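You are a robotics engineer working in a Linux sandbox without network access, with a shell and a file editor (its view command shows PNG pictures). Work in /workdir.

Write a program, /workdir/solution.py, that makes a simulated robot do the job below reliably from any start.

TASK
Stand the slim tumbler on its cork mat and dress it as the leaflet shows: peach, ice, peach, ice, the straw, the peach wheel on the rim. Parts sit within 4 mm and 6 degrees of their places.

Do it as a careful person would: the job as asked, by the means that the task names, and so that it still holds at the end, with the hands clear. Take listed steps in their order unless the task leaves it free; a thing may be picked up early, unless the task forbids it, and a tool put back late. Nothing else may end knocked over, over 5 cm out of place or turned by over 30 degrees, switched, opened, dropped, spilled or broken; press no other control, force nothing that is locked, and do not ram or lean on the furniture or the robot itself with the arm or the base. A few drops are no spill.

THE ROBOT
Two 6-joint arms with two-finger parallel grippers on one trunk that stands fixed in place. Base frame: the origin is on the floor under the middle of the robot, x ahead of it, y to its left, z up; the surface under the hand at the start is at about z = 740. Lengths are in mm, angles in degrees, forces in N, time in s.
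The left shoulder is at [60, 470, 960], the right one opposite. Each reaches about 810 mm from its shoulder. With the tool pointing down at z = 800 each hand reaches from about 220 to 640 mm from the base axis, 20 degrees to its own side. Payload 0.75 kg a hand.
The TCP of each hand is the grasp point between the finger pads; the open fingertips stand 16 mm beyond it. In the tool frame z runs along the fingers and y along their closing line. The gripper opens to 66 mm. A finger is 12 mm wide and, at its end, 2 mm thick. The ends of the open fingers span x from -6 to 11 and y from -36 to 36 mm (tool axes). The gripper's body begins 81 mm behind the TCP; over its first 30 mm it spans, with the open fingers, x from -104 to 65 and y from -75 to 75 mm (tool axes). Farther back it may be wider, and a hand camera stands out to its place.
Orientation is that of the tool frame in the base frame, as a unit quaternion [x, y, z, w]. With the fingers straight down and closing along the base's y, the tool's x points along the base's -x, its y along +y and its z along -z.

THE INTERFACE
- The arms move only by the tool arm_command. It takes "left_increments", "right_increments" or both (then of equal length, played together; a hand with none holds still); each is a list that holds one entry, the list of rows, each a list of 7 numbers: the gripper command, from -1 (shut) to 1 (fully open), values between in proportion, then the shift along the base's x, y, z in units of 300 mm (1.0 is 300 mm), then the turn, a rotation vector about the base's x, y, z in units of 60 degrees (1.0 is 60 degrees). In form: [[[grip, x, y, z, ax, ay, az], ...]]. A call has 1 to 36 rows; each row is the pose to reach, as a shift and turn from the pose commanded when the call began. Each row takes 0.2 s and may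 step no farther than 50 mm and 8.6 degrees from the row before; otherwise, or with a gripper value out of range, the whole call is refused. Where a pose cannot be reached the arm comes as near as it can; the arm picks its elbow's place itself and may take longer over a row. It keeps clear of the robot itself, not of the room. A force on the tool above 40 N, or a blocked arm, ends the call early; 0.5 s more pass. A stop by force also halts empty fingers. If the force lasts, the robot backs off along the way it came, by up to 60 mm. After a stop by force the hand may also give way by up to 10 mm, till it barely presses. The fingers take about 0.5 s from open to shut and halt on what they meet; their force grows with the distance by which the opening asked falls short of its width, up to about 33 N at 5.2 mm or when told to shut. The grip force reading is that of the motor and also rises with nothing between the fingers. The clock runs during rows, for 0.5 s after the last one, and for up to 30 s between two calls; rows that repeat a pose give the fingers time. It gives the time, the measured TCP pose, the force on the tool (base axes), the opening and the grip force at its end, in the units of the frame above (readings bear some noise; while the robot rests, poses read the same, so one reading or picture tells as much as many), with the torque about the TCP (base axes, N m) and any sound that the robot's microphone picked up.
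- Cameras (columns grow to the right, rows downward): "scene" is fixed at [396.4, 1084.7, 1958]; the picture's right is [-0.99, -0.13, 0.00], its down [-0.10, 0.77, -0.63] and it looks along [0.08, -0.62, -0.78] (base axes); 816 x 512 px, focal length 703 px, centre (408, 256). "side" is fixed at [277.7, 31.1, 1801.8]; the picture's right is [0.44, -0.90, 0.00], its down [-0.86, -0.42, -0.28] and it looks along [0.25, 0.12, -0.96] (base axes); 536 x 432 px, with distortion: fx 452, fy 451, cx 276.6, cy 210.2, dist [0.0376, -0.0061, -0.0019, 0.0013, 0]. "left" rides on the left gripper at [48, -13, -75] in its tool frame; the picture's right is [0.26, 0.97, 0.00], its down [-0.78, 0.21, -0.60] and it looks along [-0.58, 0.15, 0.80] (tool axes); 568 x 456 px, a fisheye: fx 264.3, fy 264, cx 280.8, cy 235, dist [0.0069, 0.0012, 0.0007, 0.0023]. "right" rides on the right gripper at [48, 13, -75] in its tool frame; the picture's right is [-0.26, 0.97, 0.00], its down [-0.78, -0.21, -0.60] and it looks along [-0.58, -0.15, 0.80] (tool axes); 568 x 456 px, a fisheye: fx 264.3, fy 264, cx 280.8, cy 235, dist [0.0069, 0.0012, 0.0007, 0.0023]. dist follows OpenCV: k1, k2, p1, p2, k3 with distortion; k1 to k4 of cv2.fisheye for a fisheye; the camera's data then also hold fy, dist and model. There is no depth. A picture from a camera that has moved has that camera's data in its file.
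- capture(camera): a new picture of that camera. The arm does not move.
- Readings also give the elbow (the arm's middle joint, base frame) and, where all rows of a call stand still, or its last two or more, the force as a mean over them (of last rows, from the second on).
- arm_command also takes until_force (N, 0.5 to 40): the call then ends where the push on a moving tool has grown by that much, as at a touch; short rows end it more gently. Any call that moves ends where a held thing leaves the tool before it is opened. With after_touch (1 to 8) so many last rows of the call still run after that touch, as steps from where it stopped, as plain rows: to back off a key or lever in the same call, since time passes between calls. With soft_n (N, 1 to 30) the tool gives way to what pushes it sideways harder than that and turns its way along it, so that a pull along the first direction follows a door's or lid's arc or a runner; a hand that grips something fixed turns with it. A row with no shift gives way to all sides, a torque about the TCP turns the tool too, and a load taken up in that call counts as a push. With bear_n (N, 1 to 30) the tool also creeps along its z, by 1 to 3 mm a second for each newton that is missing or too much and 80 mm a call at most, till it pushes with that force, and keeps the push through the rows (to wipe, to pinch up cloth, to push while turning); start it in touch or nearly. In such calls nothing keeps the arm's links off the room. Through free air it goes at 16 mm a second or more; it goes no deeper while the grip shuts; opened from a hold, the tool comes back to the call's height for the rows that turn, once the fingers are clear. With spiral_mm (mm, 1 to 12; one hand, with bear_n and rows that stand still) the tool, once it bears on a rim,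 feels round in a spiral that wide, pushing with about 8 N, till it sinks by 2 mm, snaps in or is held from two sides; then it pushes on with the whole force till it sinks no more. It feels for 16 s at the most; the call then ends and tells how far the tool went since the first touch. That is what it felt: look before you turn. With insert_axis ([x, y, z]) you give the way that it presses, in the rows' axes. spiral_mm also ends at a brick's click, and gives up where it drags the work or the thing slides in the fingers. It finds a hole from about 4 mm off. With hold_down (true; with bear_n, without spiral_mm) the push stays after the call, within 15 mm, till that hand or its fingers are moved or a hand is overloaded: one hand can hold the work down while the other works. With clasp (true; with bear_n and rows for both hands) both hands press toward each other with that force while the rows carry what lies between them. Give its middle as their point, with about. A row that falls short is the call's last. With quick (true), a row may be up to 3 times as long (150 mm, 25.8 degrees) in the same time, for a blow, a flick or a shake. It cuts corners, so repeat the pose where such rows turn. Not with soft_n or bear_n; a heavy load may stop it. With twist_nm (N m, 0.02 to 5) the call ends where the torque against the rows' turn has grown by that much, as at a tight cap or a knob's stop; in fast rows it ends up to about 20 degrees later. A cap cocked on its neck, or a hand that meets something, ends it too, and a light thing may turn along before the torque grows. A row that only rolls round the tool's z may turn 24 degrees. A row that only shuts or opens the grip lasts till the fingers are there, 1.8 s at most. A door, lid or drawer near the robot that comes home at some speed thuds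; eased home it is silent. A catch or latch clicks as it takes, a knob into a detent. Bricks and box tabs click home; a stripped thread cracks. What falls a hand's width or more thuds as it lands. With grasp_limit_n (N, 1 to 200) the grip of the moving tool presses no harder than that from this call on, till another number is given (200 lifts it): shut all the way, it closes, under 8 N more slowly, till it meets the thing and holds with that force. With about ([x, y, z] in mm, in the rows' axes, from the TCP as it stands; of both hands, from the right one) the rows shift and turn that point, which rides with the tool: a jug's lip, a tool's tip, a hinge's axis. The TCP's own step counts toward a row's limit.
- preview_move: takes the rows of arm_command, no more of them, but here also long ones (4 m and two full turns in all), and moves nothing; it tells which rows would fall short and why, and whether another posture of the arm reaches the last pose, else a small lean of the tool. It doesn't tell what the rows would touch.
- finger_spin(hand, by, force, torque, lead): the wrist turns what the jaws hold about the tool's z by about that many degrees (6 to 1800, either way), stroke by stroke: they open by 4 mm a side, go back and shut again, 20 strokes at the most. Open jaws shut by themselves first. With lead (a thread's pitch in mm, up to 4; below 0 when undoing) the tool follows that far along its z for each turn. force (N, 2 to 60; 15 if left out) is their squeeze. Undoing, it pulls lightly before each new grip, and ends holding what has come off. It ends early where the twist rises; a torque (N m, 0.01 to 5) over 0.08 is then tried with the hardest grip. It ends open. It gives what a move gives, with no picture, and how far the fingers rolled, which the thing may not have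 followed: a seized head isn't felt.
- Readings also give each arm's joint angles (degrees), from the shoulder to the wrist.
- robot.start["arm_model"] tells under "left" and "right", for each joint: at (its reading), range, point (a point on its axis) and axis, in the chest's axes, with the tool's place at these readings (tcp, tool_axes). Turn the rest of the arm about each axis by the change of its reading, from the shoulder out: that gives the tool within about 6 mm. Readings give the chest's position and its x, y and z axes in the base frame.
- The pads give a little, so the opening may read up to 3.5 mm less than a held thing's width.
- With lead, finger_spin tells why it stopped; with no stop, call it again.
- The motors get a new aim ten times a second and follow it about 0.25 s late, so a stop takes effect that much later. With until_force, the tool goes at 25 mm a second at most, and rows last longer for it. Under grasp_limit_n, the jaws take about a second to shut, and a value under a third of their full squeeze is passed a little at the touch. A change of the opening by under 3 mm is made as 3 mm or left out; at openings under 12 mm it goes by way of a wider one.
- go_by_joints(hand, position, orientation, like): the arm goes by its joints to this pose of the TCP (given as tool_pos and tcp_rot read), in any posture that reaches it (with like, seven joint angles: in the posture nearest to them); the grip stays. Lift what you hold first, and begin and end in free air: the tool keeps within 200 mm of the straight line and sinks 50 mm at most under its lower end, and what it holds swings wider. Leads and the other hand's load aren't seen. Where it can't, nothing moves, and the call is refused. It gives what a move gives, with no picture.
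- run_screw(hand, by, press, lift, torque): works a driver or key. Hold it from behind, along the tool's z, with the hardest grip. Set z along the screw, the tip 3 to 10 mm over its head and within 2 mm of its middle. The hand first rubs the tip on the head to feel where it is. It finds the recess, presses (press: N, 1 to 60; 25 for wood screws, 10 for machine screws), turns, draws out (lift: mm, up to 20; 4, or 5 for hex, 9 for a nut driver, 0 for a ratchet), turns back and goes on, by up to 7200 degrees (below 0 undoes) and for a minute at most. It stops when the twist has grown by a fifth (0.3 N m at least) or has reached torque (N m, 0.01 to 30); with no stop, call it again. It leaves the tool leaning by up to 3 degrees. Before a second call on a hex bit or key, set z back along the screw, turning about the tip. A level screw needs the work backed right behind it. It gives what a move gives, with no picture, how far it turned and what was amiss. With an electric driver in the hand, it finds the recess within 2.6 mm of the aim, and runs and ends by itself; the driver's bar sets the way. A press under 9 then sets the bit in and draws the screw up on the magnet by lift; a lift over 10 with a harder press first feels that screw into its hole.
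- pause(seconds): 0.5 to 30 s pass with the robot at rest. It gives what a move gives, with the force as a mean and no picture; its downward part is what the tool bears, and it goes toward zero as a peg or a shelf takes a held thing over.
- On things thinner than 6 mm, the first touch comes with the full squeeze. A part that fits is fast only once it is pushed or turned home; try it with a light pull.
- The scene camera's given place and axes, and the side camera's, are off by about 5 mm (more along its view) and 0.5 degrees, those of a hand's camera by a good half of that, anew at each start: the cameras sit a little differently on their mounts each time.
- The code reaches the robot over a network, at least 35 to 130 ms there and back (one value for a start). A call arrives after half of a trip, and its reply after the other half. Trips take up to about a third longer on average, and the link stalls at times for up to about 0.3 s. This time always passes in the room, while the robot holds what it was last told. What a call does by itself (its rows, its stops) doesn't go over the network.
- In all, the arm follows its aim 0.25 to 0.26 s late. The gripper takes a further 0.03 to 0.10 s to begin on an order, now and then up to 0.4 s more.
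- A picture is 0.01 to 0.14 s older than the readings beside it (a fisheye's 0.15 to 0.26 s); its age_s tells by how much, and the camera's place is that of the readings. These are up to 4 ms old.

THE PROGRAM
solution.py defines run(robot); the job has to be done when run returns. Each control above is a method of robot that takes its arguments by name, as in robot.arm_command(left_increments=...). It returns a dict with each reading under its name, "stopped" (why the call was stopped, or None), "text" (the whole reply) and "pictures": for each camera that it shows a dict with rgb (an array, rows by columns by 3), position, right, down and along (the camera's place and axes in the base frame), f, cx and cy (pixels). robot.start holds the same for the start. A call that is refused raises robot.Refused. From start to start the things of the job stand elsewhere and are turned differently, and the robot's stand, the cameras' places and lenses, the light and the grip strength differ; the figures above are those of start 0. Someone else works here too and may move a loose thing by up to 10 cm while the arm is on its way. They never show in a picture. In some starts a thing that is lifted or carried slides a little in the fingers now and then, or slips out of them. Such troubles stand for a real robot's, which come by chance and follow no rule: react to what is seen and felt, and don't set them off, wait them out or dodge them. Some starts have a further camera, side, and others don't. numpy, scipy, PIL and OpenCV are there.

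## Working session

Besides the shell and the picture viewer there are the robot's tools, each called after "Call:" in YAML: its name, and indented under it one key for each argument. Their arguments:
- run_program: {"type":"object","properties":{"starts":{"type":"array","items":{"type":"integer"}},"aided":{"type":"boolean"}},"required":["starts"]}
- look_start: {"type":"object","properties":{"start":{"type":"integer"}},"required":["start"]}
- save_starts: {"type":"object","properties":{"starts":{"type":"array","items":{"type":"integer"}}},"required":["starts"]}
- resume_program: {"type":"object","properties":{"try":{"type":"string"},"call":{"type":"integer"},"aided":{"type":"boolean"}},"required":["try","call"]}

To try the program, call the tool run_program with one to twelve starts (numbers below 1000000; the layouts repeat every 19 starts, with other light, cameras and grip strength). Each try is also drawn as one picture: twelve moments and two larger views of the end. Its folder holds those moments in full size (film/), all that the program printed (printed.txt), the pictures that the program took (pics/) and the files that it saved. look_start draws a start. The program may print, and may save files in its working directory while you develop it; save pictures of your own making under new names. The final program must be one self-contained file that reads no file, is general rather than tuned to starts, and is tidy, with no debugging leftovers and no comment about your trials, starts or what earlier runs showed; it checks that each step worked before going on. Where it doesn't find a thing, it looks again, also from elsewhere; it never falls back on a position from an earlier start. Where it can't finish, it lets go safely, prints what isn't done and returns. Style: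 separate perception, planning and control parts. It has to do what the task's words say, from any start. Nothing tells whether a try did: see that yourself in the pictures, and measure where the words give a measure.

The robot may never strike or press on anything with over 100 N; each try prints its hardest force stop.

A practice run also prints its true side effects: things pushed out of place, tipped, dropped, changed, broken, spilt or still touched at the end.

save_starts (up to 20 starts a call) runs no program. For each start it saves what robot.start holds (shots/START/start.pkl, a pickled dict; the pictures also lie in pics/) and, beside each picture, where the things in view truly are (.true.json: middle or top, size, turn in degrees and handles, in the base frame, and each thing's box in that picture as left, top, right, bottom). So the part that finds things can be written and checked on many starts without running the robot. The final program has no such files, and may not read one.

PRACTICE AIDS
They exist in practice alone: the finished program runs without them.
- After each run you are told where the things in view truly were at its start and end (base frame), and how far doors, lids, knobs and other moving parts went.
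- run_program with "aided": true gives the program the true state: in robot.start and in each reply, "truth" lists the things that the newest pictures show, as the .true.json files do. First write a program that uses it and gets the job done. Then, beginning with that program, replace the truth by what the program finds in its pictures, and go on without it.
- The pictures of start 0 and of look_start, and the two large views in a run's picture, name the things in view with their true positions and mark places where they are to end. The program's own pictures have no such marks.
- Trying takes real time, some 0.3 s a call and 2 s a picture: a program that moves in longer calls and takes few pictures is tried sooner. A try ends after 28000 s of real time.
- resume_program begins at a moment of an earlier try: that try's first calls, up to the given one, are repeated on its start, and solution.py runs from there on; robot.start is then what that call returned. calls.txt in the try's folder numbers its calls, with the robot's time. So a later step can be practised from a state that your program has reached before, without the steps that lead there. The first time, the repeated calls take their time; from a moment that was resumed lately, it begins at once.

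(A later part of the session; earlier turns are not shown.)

Call:
run_program:
  starts: [118,119,120,121,122,123,124,125,126,127,128,129]

```text
start 118: the program ran to its end; ended at 627 s after 526 calls; force stops 0; side effects: none; picture: runs/118_start118/film.png
truly, at the start (base frame, mm): rimmed cork mat middle [574.0, 240.0, 745.0], turned -114.0 degrees; slim sugared tumbler middle [685.0, 383.0, 820.0], turned -123.0 degrees; peach piece middle [458.0, 144.0, 764.0], turned -99.0 degrees; ice block middle [592.0, 536.0, 760.0], turned -95.0 degrees; peach piece middle [489.0, 84.0, 764.0], turned -119.0 degrees; ice block middle [578.0, 478.0, 760.0], turned -109.0 degrees; peach wheel middle [444.0, 37.0, 786.0], turned -111.0 degrees; striped straw middle [574.0, -179.0, 841.0], turned -74.0 degrees; garnish board middle [462.0, 84.0, 761.0], turned -111.0 degrees; steel ice pan middle [587.0, 508.0, 746.0], turned -103.0 degrees; wooden straw stand middle [571.0, -178.0, 765.0], turned -74.0 degrees; leaflet middle [872.0, 166.0, 873.0], turned -107.0 degrees
truly, at the end (base frame, mm): rimmed cork mat middle [574.0, 239.0, 745.0], turned -114.0 degrees; slim sugared tumbler middle [575.0, 239.0, 825.0], turned -139.0 degrees; peach piece middle [574.0, 245.0, 830.0], turned -124.0 degrees; ice block middle [581.0, 236.0, 802.0], turned 149.0 degrees; peach piece middle [576.0, 236.0, 773.0], turned 129.0 degrees; ice block middle [575.0, 246.0, 861.0], turned -108.0 degrees; peach wheel middle [595.0, 256.0, 909.0], turned 38.0 degrees; striped straw middle [558.0, 227.0, 854.0], turned 59.0 degrees; steel ice pan middle [587.0, 508.0, 746.0], turned -103.0 degrees; wooden straw stand middle [570.0, -177.0, 765.0], turned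 -74.0 degrees; peach cube middle [349.0, -549.0, 753.0], turned -105.0 degrees; cocktail cherry middle [396.0, -561.0, 753.0], turned -78.0 degrees; square fruit dish middle [366.0, -579.0, 746.0], turned -105.0 degrees; peach cube middle [383.0, -609.0, 753.0], turned -87.0 degrees

start 119: the program ran to its end; ended at 562 s after 456 calls; force stops 0; side effects: none; picture: runs/118_start119/film.png
truly, at the start (base frame, mm): rimmed cork mat middle [565.0, 268.0, 745.0], turned -121.0 degrees; slim sugared tumbler middle [495.0, 384.0, 820.0], turned -97.0 degrees; peach piece middle [399.0, 113.0, 764.0], turned -114.0 degrees; ice block middle [565.0, 588.0, 760.0], turned -127.0 degrees; peach piece middle [413.0, 47.0, 764.0], turned -134.0 degrees; ice block middle [523.0, 546.0, 760.0], turned -141.0 degrees; peach wheel middle [357.0, 13.0, 786.0], turned -126.0 degrees; striped straw middle [569.0, -178.0, 841.0], turned -77.0 degrees; garnish board middle [387.0, 54.0, 761.0], turned -126.0 degrees; steel ice pan middle [546.0, 566.0, 746.0], turned -135.0 degrees; wooden straw stand middle [566.0, -177.0, 765.0], turned -77.0 degrees
truly, at the end (base frame, mm): rimmed cork mat middle [565.0, 268.0, 745.0], turned -121.0 degrees; slim sugared tumbler middle [566.0, 267.0, 825.0], turned -106.0 degrees; peach piece middle [569.0, 275.0, 833.0], turned -109.0 degrees; ice block middle [562.0, 261.0, 864.0], turned 145.0 degrees; peach piece middle [560.0, 265.0, 773.0], turned -108.0 degrees; ice block middle [566.0, 261.0, 803.0], turned 171.0 degrees; peach wheel middle [539.0, 267.0, 909.0], turned 0.0 degrees; striped straw middle [587.0, 268.0, 854.0], turned 16.0 degrees; steel ice pan middle [546.0, 566.0, 746.0],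 turned -135.0 degrees; peach cube middle [349.0, -549.0, 753.0], turned -105.0 degrees; wooden straw stand middle [566.0, -177.0, 765.0], turned -77.0 degrees; cocktail cherry middle [396.0, -561.0, 753.0], turned -78.0 degrees; square fruit dish middle [366.0, -579.0, 746.0], turned -105.0 degrees; peach cube middle [383.0, -609.0, 753.0], turned -87.0 degrees
Trying again, as the glass is not in the middle of its mat.

start 120: the program ran to its end; ended at 389 s after 336 calls; force stops 0; side effects: none; picture: runs/118_start120/film.png
truly, at the start (base frame, mm): rimmed cork mat middle [566.0, 216.0, 745.0], turned -112.0 degrees; slim sugared tumbler middle [550.0, 397.0, 820.0], turned -82.0 degrees; peach piece middle [458.0, 159.0, 764.0], turned -124.0 degrees; ice block middle [575.0, 610.0, 760.0], turned -63.0 degrees; peach piece middle [461.0, 92.0, 764.0], turned -144.0 degrees; ice block middle [594.0, 554.0, 760.0], turned -77.0 degrees; peach wheel middle [401.0, 68.0, 786.0], turned -136.0 degrees; striped straw middle [375.0, -69.0, 841.0], turned -136.0 degrees; wooden straw stand middle [375.0, -67.0, 765.0], turned -136.0 degrees; garnish board middle [437.0, 103.0, 761.0], turned -136.0 degrees; steel ice pan middle [586.0, 584.0, 746.0], turned -71.0 degrees
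truly, at the end (base frame, mm): rimmed cork mat middle [565.0, 216.0, 746.0], turned -112.0 degrees; slim sugared tumbler middle [666.0, 183.0, 775.0], turned -106.0 degrees; peach piece middle [458.0, 159.0, 764.0], turned -124.0 degrees; ice block middle [575.0, 610.0, 760.0], turned -63.0 degrees; peach piece middle [461.0, 92.0, 764.0], turned -144.0 degrees; ice block middle [594.0, 554.0, 760.0], turned -77.0 degrees; peach wheel middle [401.0, 68.0, 786.0], turned -136.0 degrees; striped straw middle [375.0, -69.0, 841.0], turned -136.0 degrees; peach cube middle [349.0, -548.0, 753.0], turned -105.0 degrees; cocktail cherry middle [396.0, -561.0, 753.0], turned -78.0 degrees; steel ice pan middle [586.0, 584.0, 746.0], turned -71.0 degrees; square fruit dish middle [366.0, -579.0, 746.0], turned -105.0 degrees; wooden straw stand middle [375.0, -67.0, 765.0], turned -136.0 degrees; peach cube middle [384.0, -609.0, 753.0], turned -87.0 degrees
Trying again, as the glass is not in the middle of its mat.
Trying again, as the glass is not where it was.
Trying again, as the glass is not where it was.
Trying again, as the glass is not to be found.
Trying again, as the glass is not to be found.
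Trying again, as the glass is not to be found.
Trying again, as the glass is not to be found.
Trying again, as the glass is not to be found.
Not done: the glass on its mat, peach 1, ice 1, peach 2, ice 2, the straw, the wheel, the last look

start 121: the program ran to its end; ended at 594 s after 466 calls; force stops 0; side effects: none; picture: runs/118_start121/film.png
truly, at the start (base frame, mm): rimmed cork mat middle [543.0, 217.0, 745.0], turned -120.0 degrees; slim sugared tumbler middle [612.0, 392.0, 820.0], turned -141.0 degrees; peach piece middle [388.0, 139.0, 764.0], turned -111.0 degrees; ice block middle [515.0, 537.0, 760.0], turned -92.0 degrees; peach piece middle [405.0, 73.0, 764.0], turned -131.0 degrees; ice block middle [504.0, 479.0, 760.0], turned -106.0 degrees; peach wheel middle [351.0, 37.0, 786.0], turned -123.0 degrees; striped straw middle [469.0, -64.0, 841.0], turned -137.0 degrees; wooden straw stand middle [469.0, -62.0, 765.0], turned -137.0 degrees; garnish board middle [378.0, 79.0, 761.0], turned -123.0 degrees; steel ice pan middle [512.0, 509.0, 746.0], turned -100.0 degrees
truly, at the end (base frame, mm): rimmed cork mat middle [543.0, 217.0, 745.0], turned -120.0 degrees; slim sugared tumbler middle [544.0, 218.0, 825.0], turned -161.0 degrees; peach piece middle [543.0, 215.0, 832.0], turned -118.0 degrees; ice block middle [540.0, 212.0, 862.0], turned -115.0 degrees; peach piece middle [540.0, 218.0, 773.0], turned 60.0 degrees; ice block middle [550.0, 223.0, 801.0], turned 138.0 degrees; peach wheel middle [522.0, 234.0, 909.0], turned -37.0 degrees; striped straw middle [562.0, 204.0, 854.0], turned -64.0 degrees; steel ice pan middle [512.0, 509.0, 746.0], turned -100.0 degrees; peach cube middle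 [349.0, -549.0, 753.0], turned -105.0 degrees; cocktail cherry middle [396.0, -561.0, 753.0], turned -78.0 degrees; square fruit dish middle [366.0, -579.0, 746.0], turned -105.0 degrees; peach cube middle [383.0, -609.0, 753.0], turned -87.0 degrees; wooden straw stand middle [468.0, -61.0, 765.0], turned -137.0 degrees

start 122: the program ran to its end; ended at 682 s after 540 calls; force stops 0; side effects: none; picture: runs/118_start122/film.png
truly, at the start (base frame, mm): rimmed cork mat middle [598.0, 261.0, 745.0], turned -119.0 degrees; slim sugared tumbler middle [560.0, 421.0, 820.0], turned -118.0 degrees; peach piece middle [488.0, 102.0, 764.0], turned -122.0 degrees; ice block middle [691.0, 567.0, 760.0], turned -117.0 degrees; peach piece middle [492.0, 35.0, 764.0], turned -142.0 degrees; ice block middle [657.0, 519.0, 760.0], turned -131.0 degrees; peach wheel middle [432.0, 10.0, 786.0], turned -134.0 degrees; striped straw middle [484.0, -100.0, 841.0], turned -116.0 degrees; wooden straw stand middle [482.0, -97.0, 765.0], turned -116.0 degrees; garnish board middle [467.0, 46.0, 761.0], turned -134.0 degrees
truly, at the end (base frame, mm): rimmed cork mat middle [598.0, 261.0, 745.0], turned -119.0 degrees; slim sugared tumbler middle [600.0, 260.0, 825.0], turned -134.0 degrees; peach piece middle [606.0, 260.0, 831.0], turned 80.0 degrees; ice block middle [604.0, 255.0, 802.0], turned 116.0 degrees; peach piece middle [596.0, 255.0, 773.0], turned -113.0 degrees; ice block middle [601.0, 267.0, 860.0], turned 165.0 degrees; peach wheel middle [627.0, 256.0, 909.0], turned -9.0 degrees; striped straw middle [579.0, 264.0, 854.0], turned -21.0 degrees; peach cube middle [349.0, -549.0, 753.0], turned -105.0 degrees; cocktail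 cherry middle [396.0, -561.0, 753.0], turned -78.0 degrees; wooden straw stand middle [484.0, -97.0, 765.0], turned -116.0 degrees; square fruit dish middle [366.0, -579.0, 746.0], turned -105.0 degrees; peach cube middle [383.0, -609.0, 753.0], turned -87.0 degrees; steel ice pan middle [677.0, 543.0, 746.0], turned -125.0 degrees
Trying again, as the glass is not in the middle of its mat.
Trying again, as the wheel is not where it was.

start 123: the program ran to its end; ended at 494 s after 377 calls; force stops 0; side effects: none; picture: runs/118_start123/film.png
truly, at the start (base frame, mm): rimmed cork mat middle [556.0, 233.0, 745.0], turned -69.0 degrees; slim sugared tumbler middle [545.0, 398.0, 820.0], turned -106.0 degrees; peach piece middle [396.0, 159.0, 764.0], turned -88.0 degrees; ice block middle [692.0, 526.0, 760.0], turned -137.0 degrees; peach piece middle [438.0, 106.0, 764.0], turned -108.0 degrees; ice block middle [643.0, 493.0, 760.0], turned -151.0 degrees; peach wheel middle [403.0, 51.0, 786.0], turned -100.0 degrees; striped straw middle [595.0, -93.0, 841.0], turned -82.0 degrees; garnish board middle [412.0, 101.0, 761.0], turned -100.0 degrees; steel ice pan middle [670.0, 508.0, 746.0], turned -145.0 degrees; wooden straw stand middle [593.0, -92.0, 765.0], turned -82.0 degrees
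truly, at the end (base frame, mm): rimmed cork mat middle [556.0, 233.0, 745.0], turned -69.0 degrees; slim sugared tumbler middle [557.0, 234.0, 825.0], turned -123.0 degrees; peach piece middle [550.0, 236.0, 832.0], turned -20.0 degrees; ice block middle [551.0, 234.0, 864.0], turned 143.0 degrees; peach piece middle [561.0, 234.0, 773.0], turned -16.0 degrees; ice block middle [559.0, 234.0, 803.0], turned -33.0 degrees; peach wheel middle [530.0, 238.0, 909.0], turned -10.0 degrees; striped straw middle [579.0, 231.0, 854.0], turned 12.0 degrees; peach cube middle [349.0, -549.0, 753.0], turned -105.0 degrees; cocktail cherry middle [396.0, -561.0, 753.0], turned -78.0 degrees; square fruit dish middle [366.0, -579.0, 746.0], turned -105.0 degrees; peach cube middle [383.0, -609.0, 753.0], turned -87.0 degrees; steel ice pan middle [670.0, 508.0, 746.0], turned -145.0 degrees; wooden straw stand middle [596.0, -93.0, 765.0], turned -82.0 degrees

start 124: the program ran to its end; ended at 665 s after 524 calls; force stops 0; side effects: none; picture: runs/118_start124/film.png
truly, at the start (base frame, mm): rimmed cork mat middle [575.0, 218.0, 745.0], turned -111.0 degrees; slim sugared tumbler middle [532.0, 345.0, 820.0], turned -105.0 degrees; peach piece middle [401.0, 129.0, 764.0], turned -113.0 degrees; ice block middle [593.0, 538.0, 760.0], turned -76.0 degrees; peach piece middle [417.0, 63.0, 764.0], turned -133.0 degrees; ice block middle [598.0, 479.0, 760.0], turned -90.0 degrees; peach wheel middle [362.0, 28.0, 786.0], turned -125.0 degrees; striped straw middle [542.0, -103.0, 841.0], turned -85.0 degrees; garnish board middle [391.0, 69.0, 761.0], turned -125.0 degrees; wooden straw stand middle [539.0, -102.0, 765.0], turned -85.0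 degrees; steel ice pan middle [598.0, 511.0, 746.0], turned -84.0 degrees
truly, at the end (base frame, mm): rimmed cork mat middle [574.0, 218.0, 745.0], turned -111.0 degrees; slim sugared tumbler middle [573.0, 218.0, 825.0], turned -116.0 degrees; peach piece middle [571.0, 211.0, 832.0], turned -110.0 degrees; ice block middle [574.0, 219.0, 803.0], turned 25.0 degrees; peach piece middle [576.0, 212.0, 773.0], turned -69.0 degrees; ice block middle [570.0, 212.0, 864.0], turned -120.0 degrees; peach wheel middle [579.0, 191.0, 909.0], turned -75.0 degrees; striped straw middle [568.0, 239.0, 854.0], turned -59.0 degrees; peach cube middle [349.0, -549.0, 753.0], turned -105.0 degrees; cocktail cherry middle [396.0, -561.0, 753.0], turned -78.0 degrees; steel ice pan middle [598.0, 511.0, 746.0], turned -84.0 degrees; square fruit dish middle [366.0, -579.0, 746.0], turned -105.0 degrees; wooden straw stand middle [540.0, -102.0, 765.0], turned -85.0 degrees; peach cube middle [383.0, -609.0, 753.0], turned -87.0 degrees
Trying again, as the glass is not in the middle of its mat.

start 125: the program ran to its end; ended at 660 s after 446 calls; force stops 0; side effects: none; picture: runs/118_start125/film.png
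truly, at the start (base frame, mm): rimmed cork mat middle [547.0, 252.0, 745.0], turned -104.0 degrees; slim sugared tumbler middle [663.0, 375.0, 820.0], turned -128.0 degrees; peach piece middle [472.0, 116.0, 764.0], turned -128.0 degrees; ice block middle [604.0, 519.0, 760.0], turned -92.0 degrees; peach piece middle [470.0, 49.0, 764.0], turned -148.0 degrees; ice block middle [593.0, 461.0, 760.0], turned -106.0 degrees; peach wheel middle [408.0, 29.0, 786.0], turned -140.0 degrees; striped straw middle [555.0, -102.0, 841.0], turned -113.0 degrees; garnish board middle [446.0, 62.0, 761.0], turned -140.0 degrees; wooden straw stand middle [553.0, -100.0, 765.0], turned -113.0 degrees; steel ice pan middle [601.0, 491.0, 746.0], turned -100.0 degrees
truly, at the end (base frame, mm): rimmed cork mat middle [547.0, 252.0, 745.0], turned -104.0 degrees; slim sugared tumbler middle [548.0, 251.0, 825.0], turned -143.0 degrees; peach piece middle [550.0, 244.0, 833.0], turned -126.0 degrees; ice block middle [542.0, 251.0, 863.0], turned -117.0 degrees; peach piece middle [551.0, 248.0, 773.0], turned 103.0 degrees; ice block middle [553.0, 256.0, 803.0], turned 167.0 degrees; peach wheel middle [408.0, 29.0, 786.0], turned -140.0 degrees; striped straw middle [467.0, 238.0, 821.0], turned -147.0 degrees; peach cube middle [349.0, -549.0, 753.0], turned -105.0 degrees; cocktail cherry middle [396.0, -561.0, 753.0], turned -78.0 degrees; steel ice pan middle [601.0, 491.0, 746.0], turned -100.0 degrees; square fruit dish middle [366.0, -579.0, 746.0], turned -105.0 degrees; peach cube middle [383.0, -609.0, 753.0], turned -87.0 degrees; wooden straw stand middle [553.0, -99.0, 765.0], turned -113.0 degrees
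Trying again, as the straw has slipped out of the fingers.
Trying again, as the straw is not to be found.
Trying again, as the straw is not to be found.
Trying again, as the straw is not to be found.
Trying again, as the straw is not to be found.
Trying again, as the straw is not to be found.
Trying again, as the straw is not to be found.
Trying again, as the straw is not to be found.
Not done: the straw, the wheel, the last look

start 126: the program ran to its end; ended at 580 s after 456 calls; force stops 0; side effects: none; picture: runs/118_start126/film.png
truly, at the start (base frame, mm): rimmed cork mat middle [584.0, 279.0, 745.0], turned -128.0 degrees; slim sugared tumbler middle [686.0, 398.0, 820.0], turned -130.0 degrees; peach piece middle [391.0, 105.0, 764.0], turned -99.0 degrees; ice block middle [719.0, 579.0, 760.0], turned -120.0 degrees; peach piece middle [422.0, 45.0, 764.0], turned -119.0 degrees; ice block middle [682.0, 532.0, 760.0], turned -134.0 degrees; peach wheel middle [378.0, -3.0, 786.0], turned -111.0 degrees; striped straw middle [597.0, -68.0, 841.0], turned -66.0 degrees; garnish board middle [395.0, 44.0, 761.0], turned -111.0 degrees; wooden straw stand middle [594.0, -68.0, 765.0], turned -66.0 degrees; steel ice pan middle [703.0, 555.0, 746.0], turned -128.0 degrees
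truly, at the end (base frame, mm): rimmed cork mat middle [584.0, 279.0, 745.0], turned -128.0 degrees; slim sugared tumbler middle [584.0, 278.0, 825.0], turned -143.0 degrees; peach piece middle [582.0, 269.0, 834.0], turned -108.0 degrees; ice block middle [584.0, 285.0, 803.0], turned -129.0 degrees; peach piece middle [580.0, 274.0, 773.0], turned -15.0 degrees; ice block middle [586.0, 284.0, 865.0], turned 154.0 degrees; peach wheel middle [559.0, 287.0, 909.0], turned -20.0 degrees; striped straw middle [603.0, 270.0, 854.0], turned 16.0 degrees; peach cube middle [349.0, -549.0, 753.0], turned -105.0 degrees; cocktail cherry middle [396.0, -561.0, 753.0], turned -78.0 degrees; square fruit dish middle [366.0, -579.0, 746.0], turned -105.0 degrees; peach cube middle [383.0, -609.0, 753.0], turned -87.0 degrees; wooden straw stand middle [594.0, -67.0, 765.0], turned -66.0 degrees; steel ice pan middle [704.0, 555.0, 746.0], turned -128.0 degrees
Trying again, as the glass is not in the middle of its mat.

start 127: the program ran to its end; ended at 835 s after 641 calls; force stops 0; side effects: none; picture: runs/118_start127/film.png
truly, at the start (base frame, mm): rimmed cork mat middle [545.0, 230.0, 745.0], turned -102.0 degrees; slim sugared tumbler middle [650.0, 373.0, 820.0], turned -78.0 degrees; peach piece middle [421.0, 115.0, 764.0], turned -111.0 degrees; ice block middle [672.0, 588.0, 760.0], turned -81.0 degrees; peach piece middle [438.0, 50.0, 764.0], turned -131.0 degrees; ice block middle [672.0, 529.0, 760.0], turned -95.0 degrees; peach wheel middle [384.0, 13.0, 786.0], turned -123.0 degrees; striped straw middle [499.0, -150.0, 841.0], turned -106.0 degrees; garnish board middle [412.0, 55.0, 761.0], turned -123.0 degrees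; wooden straw stand middle [497.0, -148.0, 765.0], turned -106.0 degrees; steel ice pan middle [674.0, 560.0, 746.0], turned -89.0 degrees
truly, at the end (base frame, mm): rimmed cork mat middle [545.0, 230.0, 745.0], turned -102.0 degrees; slim sugared tumbler middle [545.0, 230.0, 825.0], turned -92.0 degrees; peach piece middle [549.0, 238.0, 834.0], turned -117.0 degrees; ice block middle [551.0, 235.0, 864.0], turned -151.0 degrees; peach piece middle [548.0, 223.0, 773.0], turned 20.0 degrees; ice block middle [542.0, 236.0, 804.0], turned -147.0 degrees; peach wheel middle [562.0, 251.0, 909.0], turned 49.0 degrees; striped straw middle [531.0, 216.0, 854.0], turned 130.0 degrees; wooden straw stand middle [498.0, -148.0, 765.0], turned -106.0 degrees; peach cube middle [349.0, -548.0, 753.0], turned -105.0 degrees; cocktail cherry middle [396.0, -561.0, 753.0], turned -78.0 degrees; square fruit dish middle [366.0, -579.0, 746.0], turned -105.0 degrees; peach cube middle [384.0, -609.0, 753.0], turned -87.0 degrees; steel ice pan middle [674.0, 560.0, 746.0], turned -89.0 degrees

start 128: the program ran to its end; ended at 1384 s after 1078 calls; force stops 0; side effects: none; picture: runs/118_start128/film.png
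truly, at the start (base frame, mm): rimmed cork mat middle [592.0, 265.0, 745.0], turned -87.0 degrees; slim sugared tumbler middle [541.0, 417.0, 820.0], turned -96.0 degrees; peach piece middle [425.0, 106.0, 764.0], turned -127.0 degrees; ice block middle [592.0, 606.0, 760.0], turned -116.0 degrees; peach piece middle [425.0, 38.0, 764.0], turned -147.0 degrees; ice block middle [559.0, 557.0, 760.0], turned -129.0 degrees; peach wheel middle [363.0, 17.0, 786.0], turned -139.0 degrees; striped straw middle [525.0, -192.0, 841.0], turned -84.0 degrees; garnish board middle [401.0, 50.0, 761.0], turned -139.0 degrees; wooden straw stand middle [523.0, -190.0, 765.0], turned -84.0 degrees; steel ice pan middle [578.0, 581.0, 746.0], turned -124.0 degrees
truly, at the end (base frame, mm): rimmed cork mat middle [592.0, 264.0, 745.0], turned -87.0 degrees; slim sugared tumbler middle [593.0, 263.0, 825.0], turned -109.0 degrees; peach piece middle [588.0, 262.0, 773.0], turned 129.0 degrees; ice block middle [593.0, 256.0, 863.0], turned -99.0 degrees; peach piece middle [595.0, 256.0, 832.0], turned -1.0 degrees; ice block middle [599.0, 262.0, 802.0], turned 93.0 degrees; peach wheel middle [578.0, 240.0, 909.0], turned 55.0 degrees; striped straw middle [601.0, 282.0, 854.0], turned 87.0 degrees; wooden straw stand middle [523.0, -190.0, 765.0], turned -84.0 degrees; steel ice pan middle [581.0, 578.0, 746.0], turned -121.0 degrees; peach cube middle [349.0, -548.0, 753.0], turned -105.0 degrees; cocktail cherry middle [396.0, -561.0, 753.0], turned -78.0 degrees; square fruit dish middle [366.0, -579.0, 746.0], turned -105.0 degrees; peach cube middle [384.0, -609.0, 753.0], turned -87.0 degrees
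Trying again, as the glass is not in the middle of its mat.
Trying again, as the left arm was stopped: stopped in row 2 (left hand): the held thing left the tool; the commanded pose is now the measured one.
Trying again, as the ice 1 is not where it was.
Trying again, as the wheel is not where it was.
Trying again, as the glass is not where it was.

start 129: the program ran to its end; ended at 671 s after 564 calls; force stops 0; side effects: none; picture: runs/118_start129/film.png
truly, at the start (base frame, mm): rimmed cork mat middle [584.0, 267.0, 745.0], turned -120.0 degrees; slim sugared tumbler middle [531.0, 385.0, 820.0], turned -138.0 degrees; peach piece middle [423.0, 118.0, 764.0], turned -90.0 degrees; ice block middle [657.0, 535.0, 760.0], turned -133.0 degrees; peach piece middle [462.0, 63.0, 764.0], turned -110.0 degrees; ice block middle [610.0, 499.0, 760.0], turned -147.0 degrees; peach wheel middle [425.0, 10.0, 786.0], turned -102.0 degrees; striped straw middle [475.0, -151.0, 841.0], turned -138.0 degrees; wooden straw stand middle [474.0, -148.0, 765.0], turned -138.0 degrees; garnish board middle [435.0, 59.0, 761.0], turned -102.0 degrees; steel ice pan middle [636.0, 516.0, 746.0], turned -141.0 degrees
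truly, at the end (base frame, mm): rimmed cork mat middle [584.0, 267.0, 745.0], turned -120.0 degrees; slim sugared tumbler middle [585.0, 267.0, 825.0], turned -149.0 degrees; peach piece middle [579.0, 269.0, 830.0], turned -95.0 degrees; ice block middle [579.0, 271.0, 861.0], turned 145.0 degrees; ice block middle [587.0, 264.0, 802.0], turned 176.0 degrees; peach wheel middle [558.0, 270.0, 909.0], turned -7.0 degrees; striped straw middle [607.0, 264.0, 854.0], turned -20.0 degrees; wooden straw stand middle [475.0, -148.0, 765.0], turned -138.0 degrees; peach cube middle [349.0, -549.0, 753.0], turned -105.0 degrees; cocktail cherry middle [396.0, -561.0, 753.0], turned -78.0 degrees; steel ice pan middle [636.0, 516.0, 746.0], turned -141.0 degrees; square fruit dish middle [366.0, -579.0, 746.0], turned -105.0 degrees; peach cube middle [383.0, -609.0, 753.0], turned -87.0 degrees
Trying again, as the straw has slipped out of the fingers.
```

```bash
cd /workdir; cmp solution.py dev/final_118.py; ls runs/118_start120/pics | grep png | head -42 | tr '\n' ' '; cat dev/pics.py; python dev/pics.py 118_start120 20 130 left 5
```

```text
000_left.png 000_right.png 000_scene.png 000_side.png 004_left.png 007_left.png 009_left.png 011_left.png 014_left.png 018_left.png 021_left.png 022_left.png 024_left.png 030_left.png 041_left.png 056_left.png 058_left.png 061_left.png 063_left.png 065_left.png 072_left.png 075_left.png 076_scene.png 078_left.png 081_left.png 088_left.png 092_left.png 097_left.png 099_left.png 104_left.png 110_left.png 122_left.png 124_left.png 125_scene.png 126_side.png 128_left.png 129_scene.png 130_side.png 132_left.png 133_scene.png 134_side.png 136_left.png """pics.py RUNFOLDER FROM TO [cams] [cols] -> tmp/a.png"""
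import cv2,glob,sys,numpy as np
a=sys.argv; cams=a[4].split(',') if len(a)>4 else ['left','right']; cols=int(a[5]) if len(a)>5 else 5
fs=[f for f in sorted(glob.glob(f'/workdir/runs/{a[1]}/pics/*.png')) if int(a[2])<=int(f.split('/')[-1][:3])<=int(a[3]) and any(c in f.split('/')[-1] for c in cams)]
w=1700//cols; ims=[]
for f in fs:
    im=cv2.resize(cv2.imread(f),(w,w*4//5),interpolation=cv2.INTER_AREA); cv2.putText(im,f.split('/')[-1][:-4],(5,20),0,0.6,(0,255,0),2); ims.append(im)
print(len(ims))
while len(ims)%cols: ims.append(np.zeros_like(ims[0]))
cv2.imwrite('/workdir/tmp/a.png',np.vstack([np.hstack(ims[i:i+cols]) for i in range(0,len(ims),cols)]))
23
```

View /workdir/tmp/a.png

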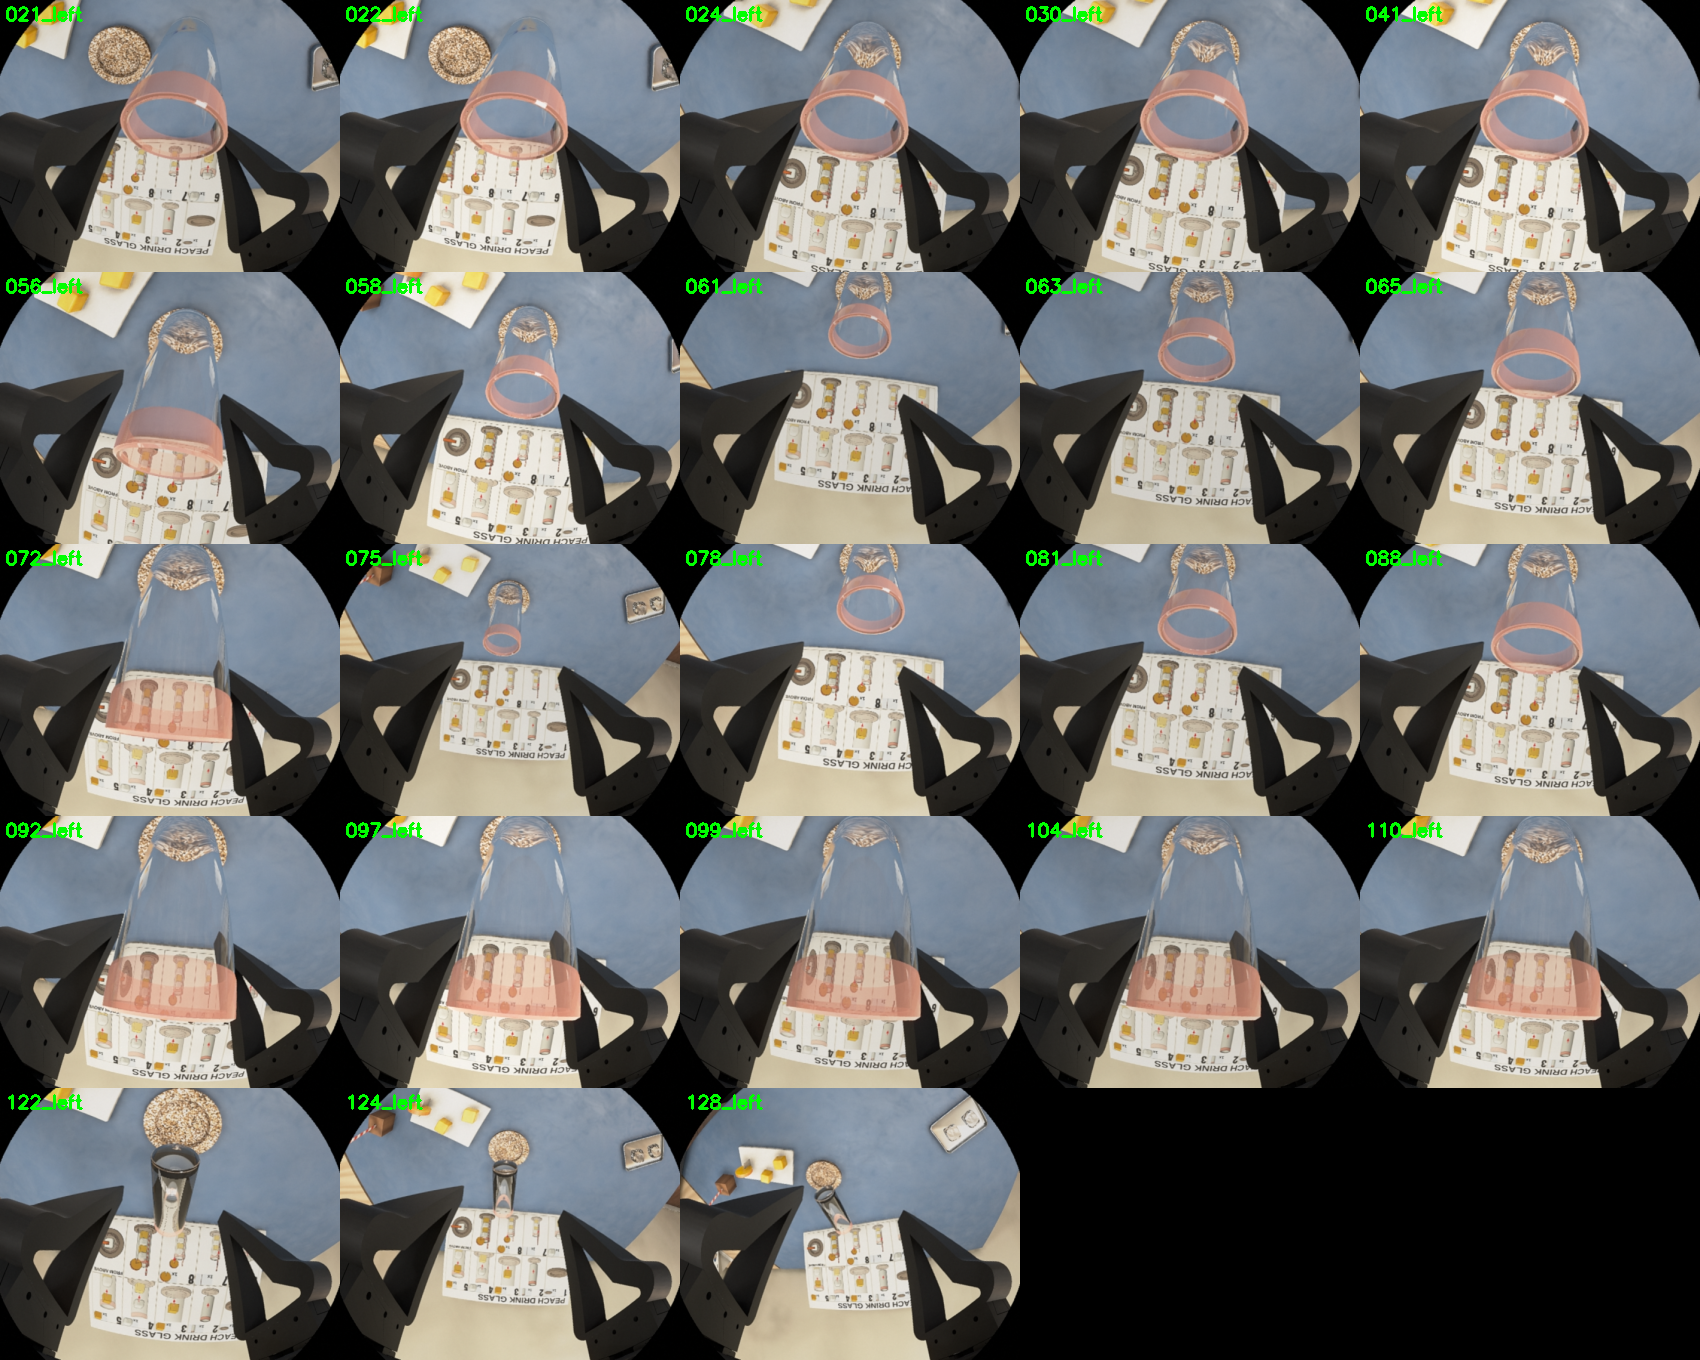

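```bash
cd /workdir && ls && wc -l src/* && cmp solution.py dev/final_118.py && cat runs/118_start120/printed.txt && sed -n 1,140p runs/118_start120/calls.txt | cut -c1-170
```

```text
dev
pics
runs
shots
solution.py
src
start0
tmp
   166 src/p1_geometry.py
   691 src/p2_perception.py
   172 src/p3_eyes.py
   204 src/p4_planning.py
   131 src/p5_control.py
   727 src/p6_job.py
  2091 total
Trying again, as the glass is not in the middle of its mat.
Trying again, as the glass is not where it was.
Trying again, as the glass is not where it was.
Trying again, as the glass is not to be found.
Trying again, as the glass is not to be found.
Trying again, as the glass is not to be found.
Trying again, as the glass is not to be found.
Trying again, as the glass is not to be found.
Not done: the glass on its mat, peach 1, ice 1, peach 2, ice 2, the straw, the wheel, the last look
1 7.5 s arm_command
2 10.2 s arm_command
3 10.3 s capture
4 13.3 s arm_command
5 13.4 s capture
6 15.1 s arm_command
7 15.2 s capture
8 16.7 s arm_command
9 16.8 s capture
10 18.7 s arm_command
11 18.8 s capture
12 20.3 s arm_command
13 21.3 s arm_command
14 22.9 s arm_command
15 23.0 s capture
16 25.8 s arm_command
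17 26.1 s capture
18 26.4 s capture
19 29.3 s arm_command
20 29.4 s capture
21 30.8 s arm_command
22 31.8 s arm_command
23 32.9 s arm_command
24 33.9 s arm_command
25 34.0 s capture
26 35.4 s arm_command
27 36.4 s arm_command
28 37.4 s arm_command
29 38.4 s arm_command
30 39.4 s arm_command
31 40.4 s arm_command
32 41.4 s arm_command
33 42.6 s arm_command
34 42.7 s capture
35 44.0 s arm_command
36 45.0 s arm_command
37 46.0 s arm_command
38 47.4 s arm_command
39 48.5 s arm_command
40 49.5 s arm_command
41 50.5 s arm_command
42 51.5 s arm_command
43 52.6 s arm_command
44 54.0 s arm_command
45 55.0 s arm_command
46 56.4 s arm_command
47 56.5 s capture
48 58.6 s arm_command
49 58.7 s capture
50 61.0 s arm_command
51 61.0 s capture
52 62.9 s arm_command
53 62.9 s capture
54 64.5 s arm_command
55 64.5 s capture
56 66.6 s arm_command
57 67.6 s arm_command
58 68.6 s arm_command
59 69.7 s arm_command
60 70.7 s arm_command
61 70.8 s capture
62 74.3 s arm_command
63 74.4 s capture
64 74.7 s capture
65 77.9 s arm_command
66 78.0 s capture
67 79.8 s arm_command
68 79.9 s capture
69 81.4 s arm_command
70 82.4 s arm_command
71 83.4 s arm_command
72 84.4 s arm_command
73 85.4 s arm_command
74 85.5 s capture
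75 87.6 s arm_command
76 88.6 s arm_command
77 89.6 s arm_command
78 89.7 s capture
79 91.2 s arm_command
80 92.2 s arm_command
81 93.9 s arm_command
82 93.9 s capture
83 95.5 s arm_command
84 95.5 s capture
85 97.1 s arm_command
86 98.1 s arm_command
87 99.1 s arm_command
88 99.2 s capture
89 100.5 s arm_command
90 101.6 s arm_command
91 102.7 s arm_command
92 103.7 s arm_command
93 103.7 s capture
94 105.1 s arm_command
95 106.1 s arm_command
96 107.1 s arm_command
97 108.5 s arm_command
98 109.5 s arm_command
99 110.5 s arm_command
100 112.0 s arm_command
101 114.0 s arm_command
102 115.5 s arm_command
103 115.5 s capture
104 118.9 s arm_command
105 119.0 s capture
106 119.3 s capture
107 119.7 s capture
108 122.5 s arm_command
109 122.5 s capture
110 122.9 s capture
111 123.3 s capture
112 126.5 s arm_command
113 126.6 s capture
114 126.9 s capture
115 127.3 s capture
116 132.1 s arm_command
117 132.2 s capture
118 132.5 s capture
119 132.9 s capture
120 137.7 s arm_command
121 137.8 s capture
122 138.2 s capture
123 138.6 s capture
124 142.8 s arm_command
125 142.9 s capture
126 143.2 s capture
127 143.7 s capture
128 146.6 s arm_command
129 146.7 s capture
130 147.1 s capture
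131 147.5 s capture
132 150.9 s arm_command
133 151.0 s capture
134 151.4 s capture
135 151.8 s capture
136 155.0 s arm_command
137 155.2 s capture
138 155.6 s capture
139 155.9 s capture
140 160.8 s arm_command
```

```bash
cd /workdir && grep -n "^def \|^class \|^    def " src/p6_job.py src/p5_control.py src/p4_planning.py src/p3_eyes.py | cut -c1-170
```

```text
src/p6_job.py:6:class Grip:
src/p6_job.py:14:    def raised(self):
src/p6_job.py:19:class Worker:
src/p6_job.py:28:    def __init__(self, robot):
src/p6_job.py:38:    def park(self, arm):
src/p6_job.py:44:    def survey(self):
src/p6_job.py:55:    def view(self, arm, point, height, lean=15.0, swing=0.0):
src/p6_job.py:72:    def find(self, thing):
src/p6_job.py:77:    def search(self, thing):
src/p6_job.py:101:    def look_out(self, arm, point, thing, height):
src/p6_job.py:107:    def search_right_side(self, piece):
src/p6_job.py:114:    def spot_contents(self, home):
src/p6_job.py:126:    def miss(self, thing):
src/p6_job.py:131:    def verify(self, thing, seen):
src/p6_job.py:137:    def confirm(self, arm, thing):
src/p6_job.py:140:    def take(self, arm, thing, choose, grip):
src/p6_job.py:180:    def check_load(self, arm, target=None):
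src/p6_job.py:194:    def set_down(self, arm, near):
src/p6_job.py:209:    def recover(self):
src/p6_job.py:218:    def withdraw(self):
src/p6_job.py:232:class Job(Worker):
src/p6_job.py:241:    def __init__(self, robot):
src/p6_job.py:246:    def seat(self):
src/p6_job.py:249:    def take_glass(self):
src/p6_job.py:265:    def stand_glass(self):
src/p6_job.py:306:    def find_glass(self):
src/p6_job.py:317:    def glass_offset(self):
src/p6_job.py:321:    def left_at_glass(self, thing):
src/p6_job.py:326:    def look_into_glass(self, aside=0.0):
src/p6_job.py:332:    def has_landed(self, piece):
src/p6_job.py:343:    def grasps(self, arm, piece, for_drop):
src/p6_job.py:355:    def can_take(self, piece, for_drop, ignore=()):
src/p6_job.py:359:    def take_piece(self, arm, piece, for_drop):
src/p6_job.py:364:    def pass_over(self, piece):
src/p6_job.py:372:    def bring_near(self, piece):
src/p6_job.py:393:    def add_piece(self, piece):
src/p6_job.py:424:    def release_piece(self, piece):
src/p6_job.py:437:    def find_straw(self):
src/p6_job.py:444:    def fetch_straw(self):
src/p6_job.py:460:    def hand_over(self):
src/p6_job.py:478:    def straw_depth(self):
src/p6_job.py:483:    def sink_straw(self, side):
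src/p6_job.py:515:    def stand_straw(self, side):
src/p6_job.py:545:    def release_straw(self):
src/p6_job.py:552:    def straw_in_glass(self):
src/p6_job.py:563:    def straw_lean(self):
src/p6_job.py:568:    def right_straw(self):
src/p6_job.py:590:    def add_straw(self):
src/p6_job.py:605:    def wheel_is_seated(self):
src/p6_job.py:613:    def offside(self, point):
src/p6_job.py:618:    def wheel_is_placed(self):
src/p6_job.py:630:    def add_wheel(self):
src/p6_job.py:685:    def inspect(self):
src/p6_job.py:700:    def complete(self, step):
src/p6_job.py:711:    def steps(self):
src/p6_job.py:716:    def run(self):
src/p6_job.py:726:def run(robot):
src/p5_control.py:5:class Arm:
src/p5_control.py:10:    def __init__(self, robot, world, side):
src/p5_control.py:17:    def tool(self):
src/p5_control.py:21:    def width(self):
src/p5_control.py:24:    def forget_command(self):
src/p5_control.py:27:    def play(self, joints):
src/p5_control.py:32:    def send(self, commands, **options):
src/p5_control.py:48:    def follow(self, path, rest=2, **options):
src/p5_control.py:63:    def slide(self, goal, step=26.0, **options):
src/p5_control.py:66:    def rise(self, height, step=26.0):
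src/p5_control.py:69:    def travel(self, goal, **options):
src/p5_control.py:72:    def settle(self, goal, across=0.6, down=1.2, angle=0.6, tries=7):
src/p5_control.py:80:    def reach(self, goal, step=10.0):
src/p5_control.py:84:    def wait(self, seconds):
src/p5_control.py:87:    def open(self, width=FULL_WIDTH, **options):
src/p5_control.py:91:    def bears(self, force):
src/p5_control.py:99:    def shut(self, force):
src/p5_control.py:109:    def prime(self):
src/p5_control.py:122:    def pinch(self, width):
src/p4_planning.py:8:def hand_at(point, heading, lean, bank=0.0):
src/p4_planning.py:16:def holding(held, T, heading=None):
src/p4_planning.py:23:def centred(held, kind):
src/p4_planning.py:33:def heading_of(T):
src/p4_planning.py:37:def straw_gap(obstacles, outward):
src/p4_planning.py:51:def hand_boxes(width):
src/p4_planning.py:64:def box_points(boxes, spacing):
src/p4_planning.py:69:def distance_to_boxes(points, boxes):
src/p4_planning.py:74:class Planner:
src/p4_planning.py:78:    def __init__(self, world, side):
src/p4_planning.py:83:    def outward(self, point):
src/p4_planning.py:86:    def wrist(self, T):
src/p4_planning.py:90:    def within_reach(self, T):
src/p4_planning.py:96:    def view(self, point, height, lean=15.0, swing=0.0):
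src/p4_planning.py:102:    def view_down(self, point):
src/p4_planning.py:111:    def present(self):
src/p4_planning.py:114:    def posture(self, T):
src/p4_planning.py:121:    def strain(self, T, stretch=False):
src/p4_planning.py:133:    def clearance(self, T, width, ignore=()):
src/p4_planning.py:150:    def cheapest(self, options, width, ignore=(), rise=60.0, stretch=False):
src/p4_planning.py:165:    def choose(self, options, width, ignore=(), rise=60.0):
src/p4_planning.py:173:    def line(self, joints, goal, step=26.0):
src/p4_planning.py:184:    def sweep(self, joints, goal, step=26.0):
src/p4_planning.py:192:    def route(self, goal, width, level=False, step=26.0, gap=14.0, ignore=()):
src/p3_eyes.py:1:class Eyes:
src/p3_eyes.py:5:    def __init__(self, robot, world):
src/p3_eyes.py:10:    def capture(self, camera):
src/p3_eyes.py:17:    def look(self, camera, picture=None):
src/p3_eyes.py:28:    def spot(self, thing, area=WORK_AREA, ground=TABLE, least=SURE):
src/p3_eyes.py:45:    def is_real(self, kind, point, hidden):
src/p3_eyes.py:66:    def spot_at(self, thing, T, spreads):
src/p3_eyes.py:73:    def spot_slid(self, load):
src/p3_eyes.py:87:    def spot_in_glass(self, piece, depth):
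src/p3_eyes.py:110:    def note_inside(self):
src/p3_eyes.py:114:    def spot_straw_in_glass(self, straw):
src/p3_eyes.py:137:    def shows_load(self, thing):
src/p3_eyes.py:147:    def track_straw(self, straw):
```

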